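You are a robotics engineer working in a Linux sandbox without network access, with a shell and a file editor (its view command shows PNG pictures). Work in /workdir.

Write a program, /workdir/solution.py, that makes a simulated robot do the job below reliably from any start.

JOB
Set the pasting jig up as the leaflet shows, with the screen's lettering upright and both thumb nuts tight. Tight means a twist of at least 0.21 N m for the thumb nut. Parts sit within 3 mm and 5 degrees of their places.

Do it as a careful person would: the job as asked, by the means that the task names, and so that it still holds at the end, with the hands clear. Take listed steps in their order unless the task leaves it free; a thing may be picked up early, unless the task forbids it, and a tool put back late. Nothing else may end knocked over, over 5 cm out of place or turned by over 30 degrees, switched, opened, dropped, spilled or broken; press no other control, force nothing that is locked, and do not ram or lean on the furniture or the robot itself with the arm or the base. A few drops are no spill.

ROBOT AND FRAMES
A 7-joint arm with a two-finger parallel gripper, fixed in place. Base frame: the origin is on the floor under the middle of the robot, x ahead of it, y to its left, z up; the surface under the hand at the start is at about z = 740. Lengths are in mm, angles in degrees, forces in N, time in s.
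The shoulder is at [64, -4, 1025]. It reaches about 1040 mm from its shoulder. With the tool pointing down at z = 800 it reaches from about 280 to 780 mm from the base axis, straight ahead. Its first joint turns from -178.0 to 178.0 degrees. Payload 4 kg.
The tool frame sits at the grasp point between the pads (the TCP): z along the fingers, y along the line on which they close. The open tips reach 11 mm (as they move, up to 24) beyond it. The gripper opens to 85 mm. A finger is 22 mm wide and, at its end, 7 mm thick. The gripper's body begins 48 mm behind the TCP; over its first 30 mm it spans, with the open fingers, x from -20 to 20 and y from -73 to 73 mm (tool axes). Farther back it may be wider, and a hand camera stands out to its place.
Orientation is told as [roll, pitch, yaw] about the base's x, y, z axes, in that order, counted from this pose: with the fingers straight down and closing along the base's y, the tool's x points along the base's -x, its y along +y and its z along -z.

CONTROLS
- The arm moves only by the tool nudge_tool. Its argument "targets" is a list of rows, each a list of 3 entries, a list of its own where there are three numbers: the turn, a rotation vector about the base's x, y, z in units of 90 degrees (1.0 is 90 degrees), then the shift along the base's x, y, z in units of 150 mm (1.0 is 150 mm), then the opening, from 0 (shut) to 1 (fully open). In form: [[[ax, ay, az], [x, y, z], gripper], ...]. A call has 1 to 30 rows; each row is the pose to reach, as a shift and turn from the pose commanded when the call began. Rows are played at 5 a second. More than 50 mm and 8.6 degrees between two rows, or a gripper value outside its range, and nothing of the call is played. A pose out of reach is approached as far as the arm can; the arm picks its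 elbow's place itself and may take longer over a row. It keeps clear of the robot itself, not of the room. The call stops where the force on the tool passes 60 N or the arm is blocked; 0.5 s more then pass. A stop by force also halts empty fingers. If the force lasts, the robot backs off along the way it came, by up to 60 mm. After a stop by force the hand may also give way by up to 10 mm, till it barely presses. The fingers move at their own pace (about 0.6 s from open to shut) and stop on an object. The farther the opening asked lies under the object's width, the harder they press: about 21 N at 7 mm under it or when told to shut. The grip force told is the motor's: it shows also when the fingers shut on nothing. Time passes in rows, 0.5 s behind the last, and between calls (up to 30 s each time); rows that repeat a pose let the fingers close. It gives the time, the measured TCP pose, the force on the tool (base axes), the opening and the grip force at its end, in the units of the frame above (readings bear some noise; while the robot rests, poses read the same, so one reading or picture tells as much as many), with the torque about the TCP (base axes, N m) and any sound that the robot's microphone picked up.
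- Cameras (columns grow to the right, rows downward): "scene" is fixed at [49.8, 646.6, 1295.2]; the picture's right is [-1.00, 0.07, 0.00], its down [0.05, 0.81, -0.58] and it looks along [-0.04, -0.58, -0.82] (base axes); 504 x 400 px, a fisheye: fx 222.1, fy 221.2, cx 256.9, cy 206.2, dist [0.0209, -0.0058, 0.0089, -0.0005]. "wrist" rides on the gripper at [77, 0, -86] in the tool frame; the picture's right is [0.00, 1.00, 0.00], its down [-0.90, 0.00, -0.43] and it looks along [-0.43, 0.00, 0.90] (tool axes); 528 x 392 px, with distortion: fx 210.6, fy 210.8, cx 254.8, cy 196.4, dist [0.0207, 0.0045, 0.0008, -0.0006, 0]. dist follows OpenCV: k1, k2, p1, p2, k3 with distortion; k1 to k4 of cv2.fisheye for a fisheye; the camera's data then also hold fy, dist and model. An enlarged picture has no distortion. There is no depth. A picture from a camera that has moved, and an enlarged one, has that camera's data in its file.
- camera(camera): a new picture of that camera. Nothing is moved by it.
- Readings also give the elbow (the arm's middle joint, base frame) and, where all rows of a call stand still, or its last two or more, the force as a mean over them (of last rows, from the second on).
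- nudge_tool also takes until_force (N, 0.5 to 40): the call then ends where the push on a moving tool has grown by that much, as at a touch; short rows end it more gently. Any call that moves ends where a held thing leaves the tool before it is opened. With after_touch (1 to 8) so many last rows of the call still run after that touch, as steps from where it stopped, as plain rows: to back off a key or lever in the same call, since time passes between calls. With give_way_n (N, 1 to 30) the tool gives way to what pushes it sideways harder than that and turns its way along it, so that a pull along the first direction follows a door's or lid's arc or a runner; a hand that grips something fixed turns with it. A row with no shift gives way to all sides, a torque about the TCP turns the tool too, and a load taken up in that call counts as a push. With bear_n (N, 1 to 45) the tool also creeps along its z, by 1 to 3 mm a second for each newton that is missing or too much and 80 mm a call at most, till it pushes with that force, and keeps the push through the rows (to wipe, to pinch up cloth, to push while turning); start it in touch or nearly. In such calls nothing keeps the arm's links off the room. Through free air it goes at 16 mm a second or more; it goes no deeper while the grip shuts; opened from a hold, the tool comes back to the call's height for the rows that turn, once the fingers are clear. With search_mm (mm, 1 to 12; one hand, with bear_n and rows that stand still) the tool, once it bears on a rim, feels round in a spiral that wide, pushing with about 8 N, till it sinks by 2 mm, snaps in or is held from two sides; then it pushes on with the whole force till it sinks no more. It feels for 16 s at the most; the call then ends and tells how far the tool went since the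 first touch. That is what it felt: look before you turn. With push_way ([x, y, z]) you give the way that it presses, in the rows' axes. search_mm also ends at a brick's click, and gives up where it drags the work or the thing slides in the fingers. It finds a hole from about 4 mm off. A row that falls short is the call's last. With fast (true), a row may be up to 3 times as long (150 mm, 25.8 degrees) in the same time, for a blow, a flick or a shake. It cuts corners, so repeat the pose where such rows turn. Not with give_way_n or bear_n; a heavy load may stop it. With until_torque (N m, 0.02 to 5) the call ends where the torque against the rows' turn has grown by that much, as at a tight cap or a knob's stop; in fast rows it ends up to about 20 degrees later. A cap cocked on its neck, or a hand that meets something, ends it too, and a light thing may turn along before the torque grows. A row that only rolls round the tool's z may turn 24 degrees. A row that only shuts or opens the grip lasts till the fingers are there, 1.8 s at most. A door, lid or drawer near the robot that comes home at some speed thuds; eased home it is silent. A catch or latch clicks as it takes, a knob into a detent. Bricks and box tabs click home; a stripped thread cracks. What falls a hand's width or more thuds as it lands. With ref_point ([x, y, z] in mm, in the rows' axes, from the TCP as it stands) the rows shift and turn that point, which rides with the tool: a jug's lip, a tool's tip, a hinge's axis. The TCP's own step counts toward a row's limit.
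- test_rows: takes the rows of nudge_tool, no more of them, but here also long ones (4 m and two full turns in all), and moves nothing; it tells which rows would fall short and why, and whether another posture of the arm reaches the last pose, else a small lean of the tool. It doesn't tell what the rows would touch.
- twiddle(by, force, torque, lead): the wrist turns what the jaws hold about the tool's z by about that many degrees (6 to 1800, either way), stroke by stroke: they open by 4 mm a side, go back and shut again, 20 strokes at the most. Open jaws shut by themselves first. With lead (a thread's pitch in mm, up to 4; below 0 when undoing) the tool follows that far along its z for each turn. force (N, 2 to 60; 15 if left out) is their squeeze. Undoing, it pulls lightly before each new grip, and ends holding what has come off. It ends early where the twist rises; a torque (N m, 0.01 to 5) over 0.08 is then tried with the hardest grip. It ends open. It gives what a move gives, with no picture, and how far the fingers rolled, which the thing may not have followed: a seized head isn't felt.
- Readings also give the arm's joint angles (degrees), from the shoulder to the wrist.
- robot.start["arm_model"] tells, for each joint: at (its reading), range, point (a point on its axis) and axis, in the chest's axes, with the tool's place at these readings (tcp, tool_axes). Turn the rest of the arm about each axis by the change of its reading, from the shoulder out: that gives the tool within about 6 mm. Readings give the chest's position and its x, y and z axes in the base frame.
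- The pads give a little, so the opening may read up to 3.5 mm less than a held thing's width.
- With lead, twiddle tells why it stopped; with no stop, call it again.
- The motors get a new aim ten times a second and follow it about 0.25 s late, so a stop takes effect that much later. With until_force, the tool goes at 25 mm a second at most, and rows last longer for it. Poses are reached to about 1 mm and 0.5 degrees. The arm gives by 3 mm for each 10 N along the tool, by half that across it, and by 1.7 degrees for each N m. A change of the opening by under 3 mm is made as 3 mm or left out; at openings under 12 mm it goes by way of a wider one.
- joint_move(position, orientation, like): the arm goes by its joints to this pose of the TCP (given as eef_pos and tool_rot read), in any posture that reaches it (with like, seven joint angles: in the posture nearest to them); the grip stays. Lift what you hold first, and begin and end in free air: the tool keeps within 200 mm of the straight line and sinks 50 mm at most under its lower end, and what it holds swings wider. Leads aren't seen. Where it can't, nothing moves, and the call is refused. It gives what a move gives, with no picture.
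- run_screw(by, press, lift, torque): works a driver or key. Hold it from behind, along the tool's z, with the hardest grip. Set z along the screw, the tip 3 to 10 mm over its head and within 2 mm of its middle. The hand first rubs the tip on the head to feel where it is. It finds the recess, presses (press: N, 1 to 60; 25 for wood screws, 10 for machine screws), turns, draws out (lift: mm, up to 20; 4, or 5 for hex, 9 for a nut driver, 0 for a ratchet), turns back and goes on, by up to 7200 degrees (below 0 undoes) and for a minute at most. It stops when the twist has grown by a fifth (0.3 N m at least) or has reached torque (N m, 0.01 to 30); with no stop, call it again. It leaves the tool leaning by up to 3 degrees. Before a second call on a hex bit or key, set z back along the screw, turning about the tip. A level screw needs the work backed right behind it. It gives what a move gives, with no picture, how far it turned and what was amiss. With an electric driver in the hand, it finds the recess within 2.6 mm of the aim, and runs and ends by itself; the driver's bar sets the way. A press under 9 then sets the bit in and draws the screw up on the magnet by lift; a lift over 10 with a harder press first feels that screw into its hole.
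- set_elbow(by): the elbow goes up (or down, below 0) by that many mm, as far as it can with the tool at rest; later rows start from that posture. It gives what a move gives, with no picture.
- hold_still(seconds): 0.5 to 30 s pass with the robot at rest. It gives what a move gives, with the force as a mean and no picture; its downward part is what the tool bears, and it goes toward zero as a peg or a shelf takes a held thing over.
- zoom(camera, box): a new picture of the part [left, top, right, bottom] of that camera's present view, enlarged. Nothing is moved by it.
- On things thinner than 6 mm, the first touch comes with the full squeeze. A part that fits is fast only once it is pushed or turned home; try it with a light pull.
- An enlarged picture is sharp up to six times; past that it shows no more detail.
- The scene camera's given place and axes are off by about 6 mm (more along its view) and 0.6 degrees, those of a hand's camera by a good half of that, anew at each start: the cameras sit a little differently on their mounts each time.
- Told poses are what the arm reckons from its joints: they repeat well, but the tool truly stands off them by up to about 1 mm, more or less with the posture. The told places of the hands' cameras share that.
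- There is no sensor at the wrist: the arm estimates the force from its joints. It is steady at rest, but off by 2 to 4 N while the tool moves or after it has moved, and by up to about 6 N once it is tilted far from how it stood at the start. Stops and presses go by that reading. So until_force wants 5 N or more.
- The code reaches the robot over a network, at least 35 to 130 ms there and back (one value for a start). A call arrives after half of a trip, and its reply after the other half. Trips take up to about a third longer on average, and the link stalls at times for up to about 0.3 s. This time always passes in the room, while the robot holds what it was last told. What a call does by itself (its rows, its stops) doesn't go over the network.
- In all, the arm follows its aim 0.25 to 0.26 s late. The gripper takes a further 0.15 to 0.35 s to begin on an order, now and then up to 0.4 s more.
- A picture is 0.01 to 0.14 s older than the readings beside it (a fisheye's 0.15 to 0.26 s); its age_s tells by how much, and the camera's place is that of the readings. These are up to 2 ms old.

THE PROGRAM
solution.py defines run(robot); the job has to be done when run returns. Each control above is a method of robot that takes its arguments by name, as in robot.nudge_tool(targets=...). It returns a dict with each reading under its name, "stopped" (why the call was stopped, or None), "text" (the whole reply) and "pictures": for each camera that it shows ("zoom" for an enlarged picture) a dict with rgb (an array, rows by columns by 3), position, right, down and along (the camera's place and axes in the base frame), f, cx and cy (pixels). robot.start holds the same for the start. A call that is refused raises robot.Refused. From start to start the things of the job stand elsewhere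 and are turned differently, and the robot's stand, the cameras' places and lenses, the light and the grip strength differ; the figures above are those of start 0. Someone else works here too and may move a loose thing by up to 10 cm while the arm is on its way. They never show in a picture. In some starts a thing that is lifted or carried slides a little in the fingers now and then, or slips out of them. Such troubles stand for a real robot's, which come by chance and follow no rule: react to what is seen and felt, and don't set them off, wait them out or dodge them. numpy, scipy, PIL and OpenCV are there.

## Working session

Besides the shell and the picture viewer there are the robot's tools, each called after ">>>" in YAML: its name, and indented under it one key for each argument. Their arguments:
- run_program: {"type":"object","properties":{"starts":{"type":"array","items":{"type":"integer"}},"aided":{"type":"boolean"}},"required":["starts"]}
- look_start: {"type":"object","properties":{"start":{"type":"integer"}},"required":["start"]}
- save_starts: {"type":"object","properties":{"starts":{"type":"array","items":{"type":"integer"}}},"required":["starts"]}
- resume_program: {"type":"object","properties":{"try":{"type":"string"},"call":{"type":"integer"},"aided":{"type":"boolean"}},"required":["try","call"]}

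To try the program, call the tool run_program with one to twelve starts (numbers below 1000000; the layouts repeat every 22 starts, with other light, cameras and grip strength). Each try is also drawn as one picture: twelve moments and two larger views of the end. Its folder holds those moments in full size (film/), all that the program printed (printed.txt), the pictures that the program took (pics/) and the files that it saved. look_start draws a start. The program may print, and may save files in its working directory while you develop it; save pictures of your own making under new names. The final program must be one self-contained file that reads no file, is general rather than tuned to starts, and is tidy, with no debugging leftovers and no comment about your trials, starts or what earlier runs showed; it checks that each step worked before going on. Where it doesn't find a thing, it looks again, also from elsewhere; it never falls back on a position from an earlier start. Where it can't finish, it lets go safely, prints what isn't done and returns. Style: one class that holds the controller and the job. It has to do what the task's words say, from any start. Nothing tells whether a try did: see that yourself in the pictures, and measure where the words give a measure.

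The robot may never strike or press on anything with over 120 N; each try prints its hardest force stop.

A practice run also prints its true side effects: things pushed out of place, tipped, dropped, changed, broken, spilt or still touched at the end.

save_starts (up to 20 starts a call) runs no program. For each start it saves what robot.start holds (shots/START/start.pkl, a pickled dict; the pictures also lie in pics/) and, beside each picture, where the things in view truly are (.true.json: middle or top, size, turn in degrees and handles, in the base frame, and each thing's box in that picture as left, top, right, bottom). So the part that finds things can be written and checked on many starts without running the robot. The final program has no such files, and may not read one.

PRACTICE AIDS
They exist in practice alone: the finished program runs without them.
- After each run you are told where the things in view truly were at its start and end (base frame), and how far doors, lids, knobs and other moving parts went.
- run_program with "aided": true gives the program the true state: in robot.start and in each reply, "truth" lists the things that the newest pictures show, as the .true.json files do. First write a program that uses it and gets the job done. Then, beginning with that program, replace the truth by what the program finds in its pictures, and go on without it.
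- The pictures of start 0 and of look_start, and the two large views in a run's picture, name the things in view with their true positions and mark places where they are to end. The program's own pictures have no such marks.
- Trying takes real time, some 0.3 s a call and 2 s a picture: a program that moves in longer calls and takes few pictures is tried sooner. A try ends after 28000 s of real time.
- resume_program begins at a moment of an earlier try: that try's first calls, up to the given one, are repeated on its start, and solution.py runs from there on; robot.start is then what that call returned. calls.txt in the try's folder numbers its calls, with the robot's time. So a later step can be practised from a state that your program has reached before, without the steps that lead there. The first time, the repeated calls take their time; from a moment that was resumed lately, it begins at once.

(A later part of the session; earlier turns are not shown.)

>>> run_program:
  starts: [202,204,207,212,213,215,211,199]
  aided: true

```text
start 202: the program ran to its end; ended at 605 s after 447 calls; force stops 0; side effects: none; picture: runs/026_start202/film.png
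truly, at the start (base frame, mm): pasting jig middle [455.0, 505.0, 777.0], turned 0.0 degrees; small chalkboard middle [341.0, 332.0, 750.0], turned -1.0 degrees; framed screen middle [679.0, 320.0, 754.0], turned 13.0 degrees; toe clamp middle [148.0, 452.0, 761.0], turned -137.0 degrees; stop peg middle [254.0, 443.0, 765.0], turned -156.0 degrees; toe clamp middle [207.0, 336.0, 761.0], turned 148.0 degrees; stop peg middle [112.0, 545.0, 765.0], turned -128.0 degrees; orange squeegee middle [679.0, 478.0, 773.0], turned -1.0 degrees; thumb nut middle [524.0, 390.0, 748.0], turned -166.0 degrees; thumb nut middle [745.0, 614.0, 748.0], turned 164.0 degrees
truly, at the end (base frame, mm): pasting jig middle [455.0, 505.0, 777.0], turned 0.0 degrees; small chalkboard middle [341.0, 332.0, 750.0], turned -1.0 degrees; framed screen middle [679.0, 320.0, 754.0], turned 13.0 degrees; toe clamp middle [148.0, 452.0, 761.0], turned -137.0 degrees; stop peg middle [254.0, 443.0, 765.0], turned -156.0 degrees; toe clamp middle [207.0, 336.0, 761.0], turned 148.0 degrees; stop peg middle [112.0, 545.0, 765.0], turned -128.0 degrees; orange squeegee middle [456.0, 431.0, 774.0], turned -180.0 degrees; thumb nut middle [524.0, 390.0, 748.0], turned -166.0 degrees; squeegee holder middle [679.0, 479.0, 749.0], turned -1.0 degrees; leaflet middle [461.0, 758.0, 873.0], turned -7.0 degrees
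0:6! 2:3 0:4 1:9! 3:9! 5:9! 4:2 5:4 0:4 3:6! 1:0 2:4 4:2
real 698 cpu 94 BAD (381.4, 32, 'right toe clamp') (230.2, 137, 'left toe clamp')

start 204: the program ran to its end; ended at 196 s after 147 calls; force stops 0; side effects: none; picture: runs/026_start204/film.png
truly, at the start (base frame, mm): pasting jig middle [405.0, 605.0, 777.0], turned 0.0 degrees; small chalkboard middle [290.0, 431.0, 750.0], turned -2.0 degrees; framed screen middle [590.0, 429.0, 754.0], turned 92.0 degrees; toe clamp middle [71.0, 567.0, 761.0], turned -91.0 degrees; stop peg middle [151.0, 593.0, 765.0], turned -46.0 degrees; toe clamp middle [221.0, 561.0, 761.0], turned -44.0 degrees; stop peg middle [234.0, 631.0, 765.0], turned -134.0 degrees; orange squeegee middle [649.0, 685.0, 773.0], turned 0.0 degrees; thumb nut middle [689.0, 564.0, 748.0], turned 16.0 degrees; thumb nut middle [443.0, 419.0, 748.0], turned -162.0 degrees
truly, at the end (base frame, mm): pasting jig middle [405.0, 605.0, 777.0], turned 0.0 degrees; small chalkboard middle [289.0, 431.0, 750.0], turned -2.0 degrees; framed screen middle [590.0, 429.0, 754.0], turned 92.0 degrees; toe clamp middle [71.0, 567.0, 761.0], turned -91.0 degrees; stop peg middle [151.0, 593.0, 765.0], turned -46.0 degrees; toe clamp middle [221.0, 561.0, 761.0], turned -44.0 degrees; stop peg middle [234.0, 631.0, 765.0], turned -134.0 degrees; orange squeegee middle [407.0, 485.0, 744.0], turned 1.0 degrees; thumb nut middle [689.0, 564.0, 748.0], turned 16.0 degrees; thumb nut middle [443.0, 419.0, 748.0], turned -162.0 degrees; leaflet middle [388.0, 849.0, 873.0], turned 6.0 degrees; squeegee holder middle [650.0, 685.0, 749.0], turned -1.0 degrees
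0:87! 3:X 1:X 0:X 4:X 2:X 5:X 1:X 5:X 2:X 0:X 4:X 3:X
real 200 cpu 23 BAD (277.5, 136, 'right toe clamp') (277.5, 136, 'right toe clamp')

start 207: the program ran to its end; ended at 273 s after 145 calls; force stops 0; side effects: none; picture: runs/026_start207/film.png
truly, at the start (base frame, mm): pasting jig middle [367.0, 523.0, 777.0], turned -178.0 degrees; small chalkboard middle [352.0, 308.0, 750.0], turned -15.0 degrees; framed screen middle [578.0, 344.0, 754.0], turned -96.0 degrees; toe clamp middle [174.0, 375.0, 761.0], turned -55.0 degrees; stop peg middle [57.0, 554.0, 765.0], turned -87.0 degrees; toe clamp middle [146.0, 471.0, 761.0], turned 109.0 degrees; stop peg middle [162.0, 567.0, 765.0], turned 91.0 degrees; orange squeegee middle [653.0, 579.0, 773.0], turned -19.0 degrees; thumb nut middle [688.0, 280.0, 748.0], turned 151.0 degrees; thumb nut middle [586.0, 492.0, 748.0], turned -76.0 degrees
truly, at the end (base frame, mm): pasting jig middle [367.0, 523.0, 777.0], turned -178.0 degrees; small chalkboard middle [352.0, 308.0, 750.0], turned -15.0 degrees; framed screen middle [578.0, 344.0, 754.0], turned -96.0 degrees; toe clamp middle [174.0, 375.0, 761.0], turned -55.0 degrees; stop peg middle [57.0, 554.0, 765.0], turned -87.0 degrees; toe clamp middle [146.0, 471.0, 761.0], turned 109.0 degrees; stop peg middle [162.0, 567.0, 765.0], turned 91.0 degrees; orange squeegee middle [363.0, 645.0, 744.0], turned -11.0 degrees; thumb nut middle [688.0, 280.0, 748.0], turned 151.0 degrees; thumb nut middle [586.0, 492.0, 748.0], turned -76.0 degrees; leaflet middle [387.0, 768.0, 873.0], turned -10.0 degrees; squeegee holder middle [653.0, 580.0, 749.0], turned -19.0 degrees
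0:87! 0:X 4:X 3:X 5:X 1:X 2:X 3:X 2:X 4:X 0:X 1:X 5:X
real 347 cpu 87 BAD (326.5, 0, 'right thumb nut') (140.8, 107, 'right toe clamp')

start 212: the program ran to its end; ended at 577 s after 443 calls; force stops 0; side effects: none; picture: runs/026_start212/film.png
truly, at the start (base frame, mm): pasting jig middle [405.0, 505.0, 777.0], turned 0.0 degrees; small chalkboard middle [234.0, 324.0, 750.0], turned 8.0 degrees; framed screen middle [544.0, 344.0, 754.0], turned 7.0 degrees; toe clamp middle [167.0, 556.0, 761.0], turned -87.0 degrees; stop peg middle [233.0, 502.0, 765.0], turned -51.0 degrees; toe clamp middle [212.0, 456.0, 761.0], turned -166.0 degrees; stop peg middle [60.0, 570.0, 765.0], turned 167.0 degrees; orange squeegee middle [618.0, 578.0, 773.0], turned -2.0 degrees; thumb nut middle [625.0, 445.0, 748.0], turned -129.0 degrees; thumb nut middle [363.0, 373.0, 748.0], turned -174.0 degrees
truly, at the end (base frame, mm): pasting jig middle [406.0, 505.0, 777.0], turned 0.0 degrees; small chalkboard middle [234.0, 324.0, 750.0], turned 8.0 degrees; framed screen middle [544.0, 344.0, 754.0], turned 7.0 degrees; toe clamp middle [167.0, 556.0, 761.0], turned -87.0 degrees; stop peg middle [233.0, 502.0, 765.0], turned -51.0 degrees; toe clamp middle [212.0, 456.0, 761.0], turned -166.0 degrees; stop peg middle [60.0, 570.0, 765.0], turned 167.0 degrees; orange squeegee middle [406.0, 433.0, 774.0], turned -180.0 degrees; thumb nut middle [363.0, 373.0, 748.0], turned -174.0 degrees; squeegee holder middle [618.0, 578.0, 749.0], turned -2.0 degrees; leaflet middle [468.0, 786.0, 873.0], turned 11.0 degrees
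0:4 5:9! 3:3 0:4 4:2 1:0 2:3 5:4 1:0 3:9! 2:5! 0:9! 4:2
real 658 cpu 82 BAD (288.3, 14, 'right toe clamp') (124.7, 166, 'left toe clamp')

start 213: the program ran to its end; ended at 641 s after 463 calls; force stops 0; side effects: none; picture: runs/026_start213/film.png
truly, at the start (base frame, mm): pasting jig middle [355.0, 555.0, 777.0], turned 0.0 degrees; small chalkboard middle [229.0, 370.0, 750.0], turned -2.0 degrees; framed screen middle [454.0, 371.0, 754.0], turned 5.0 degrees; toe clamp middle [1.0, 608.0, 761.0], turned 58.0 degrees; stop peg middle [120.0, 458.0, 765.0], turned -91.0 degrees; toe clamp middle [68.0, 509.0, 761.0], turned 76.0 degrees; stop peg middle [173.0, 640.0, 765.0], turned -164.0 degrees; orange squeegee middle [583.0, 695.0, 773.0], turned 38.0 degrees; thumb nut middle [575.0, 360.0, 748.0], turned -134.0 degrees; thumb nut middle [572.0, 432.0, 748.0], turned 8.0 degrees
truly, at the end (base frame, mm): pasting jig middle [355.0, 555.0, 777.0], turned 0.0 degrees; small chalkboard middle [229.0, 370.0, 750.0], turned -2.0 degrees; framed screen middle [454.0, 371.0, 754.0], turned 5.0 degrees; toe clamp middle [1.0, 608.0, 761.0], turned 58.0 degrees; stop peg middle [120.0, 458.0, 765.0], turned -91.0 degrees; toe clamp middle [68.0, 509.0, 761.0], turned 76.0 degrees; orange squeegee middle [356.0, 483.0, 774.0], turned 0.0 degrees; squeegee holder middle [583.0, 695.0, 749.0], turned 38.0 degrees; leaflet middle [300.0, 836.0, 873.0], turned -3.0 degrees
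0:4! 1:0 5:9! 0:5 4:2 3:3 2:5! 0:9! 1:0 5:9! 3:9! 2:9! 4:3
real 738 cpu 118 BAD (379.1, 104, 'right toe clamp') (379.1, 104, 'right toe clamp')

start 215: the program ran to its end; ended at 661 s after 469 calls; force stops 0; side effects: none; picture: runs/026_start215/film.png
truly, at the start (base frame, mm): pasting jig middle [405.0, 555.0, 777.0], turned 0.0 degrees; small chalkboard middle [270.0, 368.0, 750.0], turned 0.0 degrees; framed screen middle [488.0, 374.0, 754.0], turned 29.0 degrees; toe clamp middle [57.0, 423.0, 761.0], turned -129.0 degrees; stop peg middle [322.0, 667.0, 765.0], turned -102.0 degrees; toe clamp middle [99.0, 567.0, 761.0], turned -56.0 degrees; stop peg middle [204.0, 600.0, 765.0], turned 64.0 degrees; orange squeegee middle [622.0, 554.0, 773.0], turned 8.0 degrees; thumb nut middle [672.0, 360.0, 748.0], turned 160.0 degrees; leaflet middle [309.0, 814.0, 873.0], turned -5.0 degrees
truly, at the end (base frame, mm): pasting jig middle [405.0, 554.0, 777.0], turned 0.0 degrees; small chalkboard middle [270.0, 368.0, 750.0], turned 0.0 degrees; framed screen middle [488.0, 374.0, 754.0], turned 29.0 degrees; toe clamp middle [57.0, 423.0, 761.0], turned -129.0 degrees; toe clamp middle [99.0, 567.0, 761.0], turned -56.0 degrees; orange squeegee middle [406.0, 484.0, 774.0], turned -180.0 degrees; thumb nut middle [672.0, 360.0, 748.0], turned 160.0 degrees; squeegee holder middle [622.0, 553.0, 749.0], turned 8.0 degrees; leaflet middle [309.0, 814.0, 873.0], turned -5.0 degrees
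0:9! 4:2 3:9! 2:9! 5:9! 0:4 1:2 0:6! 5:8! 1:9! 4:0 3:9! 2:9!
real 767 cpu 130 BAD (426.8, 0, 'left thumb nut') (393.6, 124, 'right toe clamp')

start 211: the program ran to its end; ended at 591 s after 442 calls; force stops 0; side effects: none; picture: runs/026_start211/film.png
truly, at the start (base frame, mm): pasting jig middle [322.0, 555.0, 777.0], turned -179.0 degrees; small chalkboard middle [220.0, 355.0, 750.0], turned 176.0 degrees; framed screen middle [477.0, 375.0, 754.0], turned 22.0 degrees; toe clamp middle [111.0, 501.0, 761.0], turned -122.0 degrees; stop peg middle [18.0, 654.0, 765.0], turned 119.0 degrees; toe clamp middle [92.0, 751.0, 761.0], turned 47.0 degrees; stop peg middle [31.0, 470.0, 765.0], turned 30.0 degrees; orange squeegee middle [523.0, 622.0, 773.0], turned 1.0 degrees; thumb nut middle [613.0, 479.0, 748.0], turned 93.0 degrees; thumb nut middle [506.0, 557.0, 748.0], turned 170.0 degrees
truly, at the end (base frame, mm): pasting jig middle [322.0, 555.0, 777.0], turned -179.0 degrees; small chalkboard middle [220.0, 355.0, 750.0], turned 176.0 degrees; framed screen middle [477.0, 375.0, 754.0], turned 22.0 degrees; toe clamp middle [111.0, 501.0, 761.0], turned -122.0 degrees; toe clamp middle [92.0, 751.0, 761.0], turned 47.0 degrees; stop peg middle [31.0, 470.0, 765.0], turned 30.0 degrees; orange squeegee middle [320.0, 627.0, 774.0], turned 1.0 degrees; thumb nut middle [506.0, 557.0, 748.0], turned 170.0 degrees; leaflet middle [439.0, 780.0, 873.0], turned 2.0 degrees; squeegee holder middle [523.0, 622.0, 749.0], turned 1.0 degrees
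0:3 5:9! 2:4 4:2 3:4 0:9! 1:0 0:3 5:X 1:0 2:2 4:2 3:3
real 659 cpu 72 BAD (351.0, 0, 'left stop peg') (229.7, 159, 'screen')

start 199: the program ran to its end; ended at 624 s after 452 calls; force stops 0; side effects: none; picture: runs/026_start199/film.png
truly, at the start (base frame, mm): pasting jig middle [643.0, 141.0, 777.0], turned -45.0 degrees; small chalkboard middle [418.0, 128.0, 750.0], turned -43.0 degrees; framed screen middle [601.0, -75.0, 754.0], turned -3.0 degrees; toe clamp middle [588.0, 373.0, 761.0], turned -108.0 degrees; stop peg middle [307.0, 262.0, 765.0], turned -78.0 degrees; toe clamp middle [518.0, 302.0, 761.0], turned -107.0 degrees; stop peg middle [476.0, 256.0, 765.0], turned -140.0 degrees; orange squeegee middle [826.0, -31.0, 773.0], turned -36.0 degrees; thumb nut middle [752.0, -120.0, 748.0], turned 33.0 degrees; thumb nut middle [822.0, 73.0, 748.0], turned -105.0 degrees
truly, at the end (base frame, mm): pasting jig middle [644.0, 141.0, 777.0], turned -45.0 degrees; small chalkboard middle [418.0, 128.0, 750.0], turned -43.0 degrees; framed screen middle [601.0, -75.0, 754.0], turned -3.0 degrees; toe clamp middle [588.0, 373.0, 761.0], turned -108.0 degrees; stop peg middle [307.0, 262.0, 765.0], turned -78.0 degrees; toe clamp middle [518.0, 302.0, 761.0], turned -107.0 degrees; stop peg middle [476.0, 256.0, 765.0], turned -140.0 degrees; orange squeegee middle [591.0, 89.0, 774.0], turned -45.0 degrees; thumb nut middle [822.0, 73.0, 748.0], turned -105.0 degrees; squeegee holder middle [826.0, -31.0, 749.0], turned -36.0 degrees; leaflet middle [867.0, 331.0, 873.0], turned -50.0 degrees
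0:5! 5:9! 1:0 3:9! 0:4! 4:3 2:9! 4:3 2:9! 5:9! 3:3 0:3 1:3
real 721 cpu 114 BAD (291.0, 118, 'right toe clamp') (291.0, 118, 'right toe clamp')
```

```bash
cd /workdir; for s in 204 207; do echo "== $s"; sed -n '5,40p' runs/026_start$s/trace.txt | cut -c1-200 | head -30; done; grep -B12 -A6 '>>>.*' runs/026_start211/trace.txt | grep -v "  jig" | grep -B9 -A3 "anew\|go in\|slip\|way\|get " | cut -c1-180 | head -30
```

```text
== 204
[ 30   44] PLAN squeegee direct cost 150 w 70 tilt 65 roll 55/54 tilt2 65
[ 33   66]   part squeegee True [ 0.18  0.3   0.84  0.02 -0.02 -0.21] 0.92/0.95/0.72 0.92/0.95/0.72
[ 39   74]  grasped 69.9 26.6
[ 42   80]   held [ 1.07  1.08 -0.05 -0.07 -0.73 -0.1 ] 0.77/0.85/0.92 0.85/0.86/0.92
[ 44   80]   jig True [-0.17  0.68  0.53  0.07 -0.04  0.08] 0.87/0.79/0.77
[ 46   82]   held [ 8.67  0.76 27.95  0.12 26.99 -0.23] 0.85/0.74/0.96 0.93/0.92/0.91
[ 48   82]   jig True [-0.12  0.27  0.03 -0.01 -0.   -0.01] 0.82/0.74/0.80
[ 51   86]   held [ 0.35  0.45 -3.25  0.38 -1.69  0.38] 0.70/0.94/0.91 0.87/0.96/0.90
[ 53   86]   jig True [ 0.04  0.07 -0.01  0.03  0.01 -0.04] 0.87/0.65/0.89
[ 55   88]   held [-0.78  0.04  0.65  0.03 -0.05  0.12] 0.85/0.95/0.90 0.86/0.90/0.88
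[ 57   88]   jig True [-0.   -0.07 -0.22 -0.02 -0.02  0.02] 0.84/0.71/0.88
[ 60   96]   lower True from [-0.14  0.94  1.58  0.26 -0.    0.09] to [-0.04 -0.06 -2.62  0.26 -0.    0.09]
[ 60   96]  inserted squeegee [-0.04  0.94 -2.62]
[ 66  102]   jig True [ 0.19  0.06  0.07 -0.01 -0.03 -0.02] 0.84/0.61/0.94
[ 68  104]    ~ out of reach, approached as far as the arm can: row 1 F [-1.1, 1.4, -1.9] w 84.0
[ 71  107]   jig True [ 0.28  0.24 -0.53 -0.03  0.04  0.  ] 0.92/0.80/0.52
[ 73  113]    ~ out of reach, approached as far as the arm can: row 7 (row 7: joint 7 at its end (1 is at the shoulder); short by 4.0 mm and 4.0 degrees) F [-1.3, 0.4, 0.8] w 84.0
[ 74  114]    ~ out of reach, approached as far as the arm can: row 1 F [-0.6, 0.7, 0.5] w 84.0
[ 75  115]    ~ out of reach, approached as far as the arm can: row 3 (row 3: joint 7 at its end (1 is at the shoulder); short by 7.0 mm and 7.0 degrees) F [-0.8, 0.8, 0.3] w 84.0
[ 76  116]    ~ out of reach, approached as far as the arm can: row 1 F [-0.7, 0.7, 0.3] w 84.0
[ 77  117]    ~ out of reach, approached as far as the arm can: row 3 (row 3: joint 7 at its end (1 is at the shoulder); short by 7.0 mm and 7.0 degrees) F [-0.7, 0.8, 0.4] w 84.0
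[ 77  117]    failed inspect 0.92/0.80/0.52 0.45/0.02/1.00
>>> the arm did not get to where it was sent
[ 77  117] RESULT 0 87 False w 70
[ 78  117] PLAN squeegee direct cost 0 w 9 tilt 0 roll -57/-57 tilt2 0
[ 79  118]    ~ out of reach, approached as far as the arm can: row 1 F [-0.6, 0.8, 0.4] w 84.0
[ 81  122]   part squeegee False [0. 0. 0. 0. 0. 0.] 0.20/0.01/0.84 0.40/0.47/0.88
[ 81  122]    failed grasp 0.20/0.01/0.84 0.40/0.47/0.88
>>> the squeegee is not where it was
[ 83  131]    ~ out of reach, approached as far as the arm can: row 15 (row 15: joint 6, 7 at its end (1 is at the shoulder); short by 5.0 mm and 3.0 degrees) F [-1.6, 2.0, -0.6] w 85.2
== 207
[ 31   47] PLAN squeegee direct cost 98 w 70 tilt 25 roll 32/36 tilt2 25
[ 34   67]   part squeegee True [ 0.24 -0.2   1.23  0.2  -0.06 -0.05] 0.88/0.79/0.67 0.88/0.79/0.67
[ 37   73]  grasped 69.9 43.7
[ 40   79]   held [-11.88   1.32  -2.63   0.45 -12.67   0.03] 0.82/0.78/0.98 0.89/0.74/0.91
[ 42   79]   jig True [ 0.14 -0.28  0.01  0.21  0.06 -0.06] 0.91/0.63/0.35
[ 45   83]   held [ 0.88 -1.35 -0.49 -0.11  0.1  -0.02] 0.86/0.92/0.93 0.94/0.88/0.97
[ 47   83]   jig True [-0.17  0.23 -0.04 -0.23  0.07 -0.03] 0.82/0.57/0.21
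[ 49   85]   held [-0.9   0.29 -1.21  0.03 -1.51 -0.11] 0.89/0.91/0.97 0.95/0.89/0.97
[ 51   85]   jig True [ 0.19 -0.19  0.12  0.    0.01  0.03] 0.80/0.52/0.21
[ 55   88]   held [-0.11  0.21  0.08 -0.06  0.09 -0.02] 0.93/0.90/0.95 0.93/0.90/0.95
[ 57   88]   jig True [-0.15 -0.19 -0.08  0.   -0.01 -0.03] 0.88/0.55/0.21
[ 60   98]   lower True from [ 1.    3.39  6.17  0.62 -0.22 -0.11] to [-0.02  1.09 -1.46  0.31 -0.    0.09]
[ 60   98]  inserted squeegee [ 0.02  0.09 -1.46]
[ 66  105]   jig True [ 0.07  0.14 -0.13  0.07 -0.04  0.02] 0.99/0.72/0.27
[ 70  110]   jig True [ 0.25  0.23 -0.03  0.03 -0.05 -0.02] 0.88/0.78/0.92
[ 73  113]   jig True [-0.38 -0.1  -0.17 -0.04  0.03 -0.02] 0.88/0.71/0.92
[ 73  113]    failed inspect 0.88/0.71/0.92 0.47/0.03/0.68
>>> the squeegee does not sit in its place
[ 73  113] RESULT 0 87 False w 70
[ 79  120] near [363. 597. 774.] [('squeegee', [363.0, 648.0, 744.0], 88)] missing []
[ 79  120] search [('squeegee', [363.0, 648.0, 744.0], 88)] missing []
[ 79  120]    failed choose 
>>> the hand cannot take the squeegee where it lies
[ 85  145] near [363. 648. 744.] [('squeegee', [363.0, 647.0, 744.0], 88)] missing []
[ 85  145] search [('squeegee', [363.0, 647.0, 744.0], 88)] missing []
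[ 85  145]    failed choose 
>>> the hand cannot take the squeegee where it lies
[ 91  158] near [363. 647. 744.] [('squeegee', [363.0, 647.0, 745.0], 88)] missing []
[ 91  158] search [('squeegee', [363.0, 647.0, 745.0], 88)] missing []
[ 91  158]    failed choose 
--
[292  414]  SEATED squeegee [ 0.17 -2.14  1.25] 2.2 0.88/0.58
[292  414] RESULT 0 3 True w 9
[293  414] PLAN squeegee direct cost 3 w 9 tilt 6 roll -65/-66 tilt2 0
[295  418]   part squeegee True [ 1.15 -0.84  1.41 -0.25 -0.05 -0.4 ] 0.87/0.70/0.87 0.87/0.70/0.87
[298  424]  grasped 8.7 34.2
[301  427]   held [-0.69  0.37 -4.35 -0.04 -2.45 -0.69] 0.75/0.52/0.78 0.97/0.49/0.81
[306  431]   held [-0.66 -0.22  4.27 -0.28  0.68 -0.01] 0.85/0.47/0.82 0.89/0.49/0.81
[310  434]    failed insert 0.96/0.53/0.58
>>> the squeegee slipped out of the fingers
[311  434]    ~ stopped in row 3: the held thing left the tool; the commanded pose is now the measured one F [-0.2, 2.3, -0.6] w 0.0
[317  445] near [321. 628. 792.] [('squeegee', [322.0, 626.0, 773.0], 11)] missing []
[317  445] search [('squeegee', [322.0, 626.0, 773.0], 11)] missing []
```

```bash
cd /workdir && ls && wc -l src/*.py && cat build.sh && cat src/a_geom.py src/b_shapes.py
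```

```text
build.sh
dev
pics
runs
shots
solution.py
src
start0
view
  150 src/a_geom.py
  147 src/b_shapes.py
  420 src/c_vision.py
  275 src/d_plan.py
  612 src/e_robot.py
 1604 total
#!/bin/sh
cd /workdir
if [ "$1" = final ]; then cat src/*.py > solution.py; else cat src/*.py dev/trace.py > solution.py; fi
python3 -c "import runpy; runpy.run_path('solution.py')" && wc -l solution.py
"""Sets the pasting jig up as its leaflet shows.

Order of work: chalkboard, stop pegs, screen, toe clamps, thumb nuts, squeegee.
Every part is found by fitting a solid model of it to pictures of the wrist camera.
Lengths are in mm, angles in degrees, poses are 4 x 4 matrices in the base frame.
"""
import functools
import heapq
import itertools
from types import SimpleNamespace as Record

import cv2
import numpy as np
from scipy.optimize import least_squares
from scipy.spatial import ConvexHull
from scipy.spatial.transform import Rotation

BENCH = 740.0
UP = np.array([0.0, 0.0, 1.0])


# ---------------------------------------------------------------------------- geometry

def unit(v):
    v = np.asarray(v, float)
    return v / np.maximum(np.linalg.norm(v, axis=-1, keepdims=True), 1e-9)


def wrap(angle):
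    return (angle + 180.0) % 360.0 - 180.0


def heading(v):
    return np.degrees(np.arctan2(v[1], v[0]))


def pose(position=(0, 0, 0), turn=(0, 0, 0)):
    """A pose from a position and a rotation vector."""
    out = np.eye(4)
    out[:3, :3] = cv2.Rodrigues(np.radians(np.asarray(turn, float)))[0]
    out[:3, 3] = position
    return out


def flat(x=0.0, y=0.0, z=0.0, yaw=0.0):
    return pose((x, y, z), (0, 0, yaw))


def frame(x, y, z, position):
    out = np.eye(4)
    out[:3] = np.column_stack([x, y, z, position])
    return out


def inverse(a):
    out = np.eye(4)
    out[:3, :3] = a[:3, :3].T
    out[:3, 3] = -a[:3, :3].T @ a[:3, 3]
    return out


def apply(a, points):
    return np.asarray(points, float) @ a[:3, :3].T + a[:3, 3]


def shifted(a, by):
    return pose(by) @ a


def squared(a):
    """The pose with its axes made square again, which rounding undoes."""
    return pose(a[:3, 3], turn_between(np.eye(4), a))


def levelled(a):
    """The pose set flat on the bench."""
    return flat(a[0, 3], a[1, 3], BENCH, heading(a[:3, 0]))


def turn_between(a, b):
    """The rotation vector that turns pose a into pose b."""
    return Rotation.from_matrix(b[:3, :3] @ a[:3, :3].T).as_rotvec(degrees=True)


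def angle_between(u, v):
    return float(np.degrees(np.arccos(np.clip(unit(u) @ unit(v), -1, 1))))


# ---------------------------------------------------------------------------- the arm's build

SHOULDER = np.array([60.0, 0.0, 1025.0])
UPPER_ARM, FOREARM, HAND_LENGTH = 420.8, 314.4, 309.5
FINGERS_DOWN = np.diag([-1.0, 1.0, -1.0, 1.0])
FULL_OPENING = 85.0
REACH = 720.0
CAMERA = np.array([77.0, 0.0, -86.0])
SIGHT = unit([-0.09, 0.0, 1.0])


def wrist_of(tool):
    return tool[:3, 3] - HAND_LENGTH * tool[:3, 2]


def lean_of(direction):
    """The rotation vector that swings fingers pointing down to this direction."""
    return unit(np.cross(-UP, direction)) * angle_between(-UP, direction)


def tool_pose(position, lean, yaw):
    return pose(position, lean) @ flat(yaw=yaw) @ FINGERS_DOWN


def posture(tool):
    """Lean, yaw and roll of a tool pose; roll 0 is the middle of the last joint's range."""
    lean = lean_of(tool[:3, 2])
    outward = heading(wrist_of(tool) - SHOULDER) + 180.0
    roll = wrap(heading(-(pose(turn=-lean) @ tool)[:3, 0]) - outward)
    return lean, outward + roll, roll


def fingertip(opening):
    """How far the tips reach beyond the TCP at this opening."""
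    return np.sqrt(57.15 ** 2 - (opening / 2 - 5.3) ** 2) - 33.0


def elbow_of(wrist):
    """Where the raised elbow stands for this place of the wrist."""
    span = np.linalg.norm(wrist - SHOULDER)
    way = unit(wrist - SHOULDER)
    along = (span ** 2 + UPPER_ARM ** 2 - FOREARM ** 2) / (2 * span)
    rise = np.sqrt(max(UPPER_ARM ** 2 - along ** 2, 0.0))
    return SHOULDER + along * way + rise * unit(UP - way[2] * way)


def reachable(tool, reach=REACH, roll=150.0):
    wrist = wrist_of(tool)
    return (300.0 < np.linalg.norm(wrist - SHOULDER) < reach
            and np.linalg.norm((wrist - SHOULDER)[:2]) > 170.0
            and angle_between(wrist - elbow_of(wrist), tool[:3, 2]) < 108.0
            and abs(posture(tool)[2]) < roll)


def viewpoints(point, distance, roll=0.0):
    """Tool poses from which the wrist camera sees the point above the fingers, steepest first."""
    outward = unit((point - SHOULDER) * [1, 1, 0])
    for lean in (0, 8, -8, 16, -16, 24, 32, 40, 48, 56, 64):
        tool = tool_pose((0, 0, 0), np.cross(-UP, outward) * lean, heading(outward) + 180 + roll)
        tool[:3, 3] = point - tool[:3, :3] @ (CAMERA + SIGHT * distance)
        if reachable(tool, REACH - 20.0):
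            yield tool


# ---------------------------------------------------------------------------- solid models

def box(x, y, z):
    return np.array(list(itertools.product(x, y, z)), float)


def rounded(x, y, z, radius):
    ways = unit([way for way in itertools.product((-1, 0, 1), repeat=3) if any(way)])
    core = box(*((low + radius, high - radius) for low, high in (x, y, z)))
    return np.vstack([corner + radius * ways[(ways * (corner - core.mean(axis=0)) >= 0).all(axis=1)] for corner in core])


def ring(radius, z, x=0.0, y=0.0, sides=32):
    turn = np.linspace(0, 2 * np.pi, sides, endpoint=False)
    return np.column_stack([x + radius * np.cos(turn), y + radius * np.sin(turn), np.full(sides, z)])


def outline(x, y, z):
    return np.array([[-x, y[0], z], [x, y[0], z], [x, y[1], z], [-x, y[1], z]], float)


def both_sides(corners, colour):
    return [(corners, colour), (corners * [-1, 1, 1], colour)]


def tray(outer, wall, height, floor, colour, floor_colour):
    (x, y), top = np.divide(outer, 2), (0, height)
    return [*both_sides(box((x - wall, x), (-y, y), top), colour),
            (box((-x, x), (y - wall, y), top), colour), (box((-x, x), (-y, wall - y), top), colour),
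            (box((wall - x, x - wall), (wall - y, y - wall), (0, floor)), floor_colour)]


def bulk(solids):
    """Convex solids, each given by its corners, as planes for tests of distance and sight."""
    planes = [np.unique(ConvexHull(corners).equations.round(5), axis=0) for corners in solids]
    corners = np.vstack(solids)
    centre = (corners.min(axis=0) + corners.max(axis=0)) / 2
    return Record(planes=np.vstack(planes), firsts=np.cumsum([0] + [len(p) for p in planes[:-1]]),
                  corners=corners, centre=centre, radius=np.linalg.norm(corners - centre, axis=1).max())


def distance_to(shape, points):
    """Distance of points from a shape, negative inside and a little short round its corners."""
    over = points @ shape.planes[:, :3].T + shape.planes[:, 3]
    return np.maximum.reduceat(over, shape.firsts, axis=1).min(axis=1)


def spaced(a, b, step):
    count = max(1, round(np.linalg.norm(b - a) / step))
    return a + (b - a) * (np.arange(count)[:, None] + 0.5) / count


def model(solids, openings=(), step=3.0):
    """A shape with samples of its edges (place, way, two normals) and of its coloured skin.

    Solids are pairs of corners and colour; openings are the outlines of holes.
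    """
    shape = bulk([corners for corners, _ in solids])
    edges, skin = [], {}
    scatter = np.random.default_rng(0)
    for corners, colour in solids:
        hull = ConvexHull(corners)
        for i, facet in enumerate(hull.simplices):
            normal, (a, b, c) = hull.equations[i, :3], corners[facet]
            area = np.linalg.norm(np.cross(b - a, c - a)) / 2
            points = scatter.dirichlet([1, 1, 1], int(area / step ** 2 + scatter.random())) @ [a, b, c]
            skin.setdefault(colour, []).extend(points[distance_to(shape, points + 0.2 * normal) > 0])
            for j in hull.neighbors[i]:
                other = hull.equations[j, :3]
                if j > i and normal @ other < 0.999 and colour != "paste":
                    a, b = corners[np.intersect1d(facet, hull.simplices[j])]
                    edges.extend([*p, *unit(b - a), *normal, *other] for p in spaced(a, b, step))
    edges = np.array(edges)
    point, way, first, second = np.split(edges, 4, axis=1)
    across = unit(second - first), unit(second + first)
    filled = sum(distance_to(shape, point + 0.1 * side * axis) < 0 for axis in across for side in (-1, 1))
    holes = [[*p, *unit(b - a), *UP, *-UP] for loop in openings
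             for a, b in zip(loop, np.roll(loop, 1, axis=0)) for p in spaced(a, b, step)]
    shape.edges = np.vstack([edges[filled % 2 == 1], *holes])
    shape.skin = {colour: scatter.permutation(points) for colour, points in skin.items()}
    return shape


@functools.lru_cache(maxsize=None)
def fingers(opening):
    """The fingers and palm in tool axes, as far as they hide things from the wrist camera."""
    tip, half = fingertip(opening), opening / 2
    pad = np.vstack([box((-11.5, 11.5), (half, half + 7.5), [tip]), box((-12, 12), (half, half + 15), [tip - 40])])
    link = np.vstack([box((-15, 15), (half + 6, half + 24), [tip - 36]),
                      box((-21, 21), (0.6 * half, half + 36), (-58, -80))])
    return bulk([pad, link, pad * [1, -1, 1], link * [1, -1, 1], box((-30, 30), (-45, 45), (-70, -140))])


def resting(kind, down):
    """The pose of a thing that lies over the origin with this direction of its own pointing down."""
    lean = lean_of(unit(down)) if down[2] < 1 else (180, 0, 0)
    place = pose(turn=np.negative(lean)) @ pose(-SHAPES[kind].centre)
    return shifted(place, -UP * apply(place, SHAPES[kind].corners)[:, 2].min())


STUD, HOLE, SLOT_Y, NEST_Y, PLATE = (101.65, 12.0), (45.1, -54.3), -73.15, 12.0, 20.0
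SQUEEGEE = [(np.vstack([box((-35, 35), (-0.9, 0.9), [0]), box((-35, 35), (-2.5, 2.5), (4.5, 45))]), "orange"),
            (rounded((-34.9, 34.9), (-4.35, 4.35), (42.8, 56), 2.1), "orange")]
HOLDER, HOLDER_FLOOR = (box((-45, 45), (-22, 22), (0, 19)), "pale"), 5.0

SHAPES = {
    "jig": model(
        [(box((-130, 130), (-85, 85), (0, PLATE)), "brown"),
         *both_sides(np.vstack([box((80.7, 88.9), (-28, 52), (PLATE, 25.5)),
                                box((83.2, 88.9), (-28, 52), [28])]), "pale"),
         *both_sides(np.vstack([box((35, 75.2), (70.2, 78.4), (PLATE, 25.5)),
                                box((35, 75.2), (72.7, 78.4), [28])]), "pale"),
         *both_sides(np.vstack([ring(2.8, PLATE, *STUD, 12), ring(3.0, 73, *STUD, 12),
                                ring(2.0, 74, *STUD, 12)]), "steel")],
        [ring(8.3, PLATE, *HOLE, 24), ring(8.3, PLATE, -HOLE[0], HOLE[1], 24),
         outline(35.8, (SLOT_Y - 3.3, SLOT_Y + 3.3), PLATE)], step=5.0),
    "chalkboard": model(tray((160, 115), 10, 20, 4, "white", "black"), step=5.0),
    "screen": model([*tray((138.6, 93.6), 7, 28, 2, "grey", "teal"),
                     (box((-52, 52), (27, 33), (1, 2.5)), "paste")], step=5.0),
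    "peg": model([(np.vstack([ring(6.6, 0), ring(8, 1.5), ring(8, 48.5), ring(6.6, 50)]), "tan")],
                 [ring(6.6, 0), ring(6.6, 50)], step=2.0),
    "clamp": model([(box((-11.9, 12), (-11, 11), (0, 42)), "red"), (box((-11.9, 41), (-11, 11), (32.4, 42)), "red")],
                   [ring(3.9, 42, sides=16), ring(3.9, 0, sides=16)], step=2.0),
    "nut": model([(np.vstack([ring(14.58, 4.9, sides=10), ring(14.58, 16, sides=10)]), "soot"),
                  (np.vstack([ring(8, 0), ring(8, 6)]), "soot")],
                 [ring(3.3, 16, sides=16), ring(3.3, 0, sides=16)], step=1.5),
    "squeegee": model(SQUEEGEE, step=1.7),
    "holder": model([HOLDER], step=4.0),
    "squeegee in its holder": model([HOLDER, *((c + UP * HOLDER_FLOOR, colour) for c, colour in SQUEEGEE)]),
    "leaflet": model([(np.vstack([box((-210, 210), (-95, 98), [0]), box((-210, 210), [52], [265])]), "white")],
                     step=14.0),
}

# For each kind: the colour that gives it away and the height at which that shows, the turn after
# which it looks the same when upright, and the other sides on which it can come to lie.
LOOKS = {
    "jig": ("brown", 20, 360, []),
    "chalkboard": ("black", 4, 180, []),
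    "screen": ("teal", 2, 360, []),
    "peg": ("tan", 20, 1, [(1, 0, 0)]),
    "clamp": ("red", 25, 360, [(0, 1, 0), (0, -1, 0), (-1, 0, 0), (32, 0, -28.7), (0, 0, 1)]),
    "nut": ("soot", 10, 36, [(0, 1, 0), (0, 0, 1)]),
    "squeegee": ("orange", 10, 180, [(0, 44, -1.9)]),
    "squeegee in its holder": ("orange", 40, 180, []),
}
```

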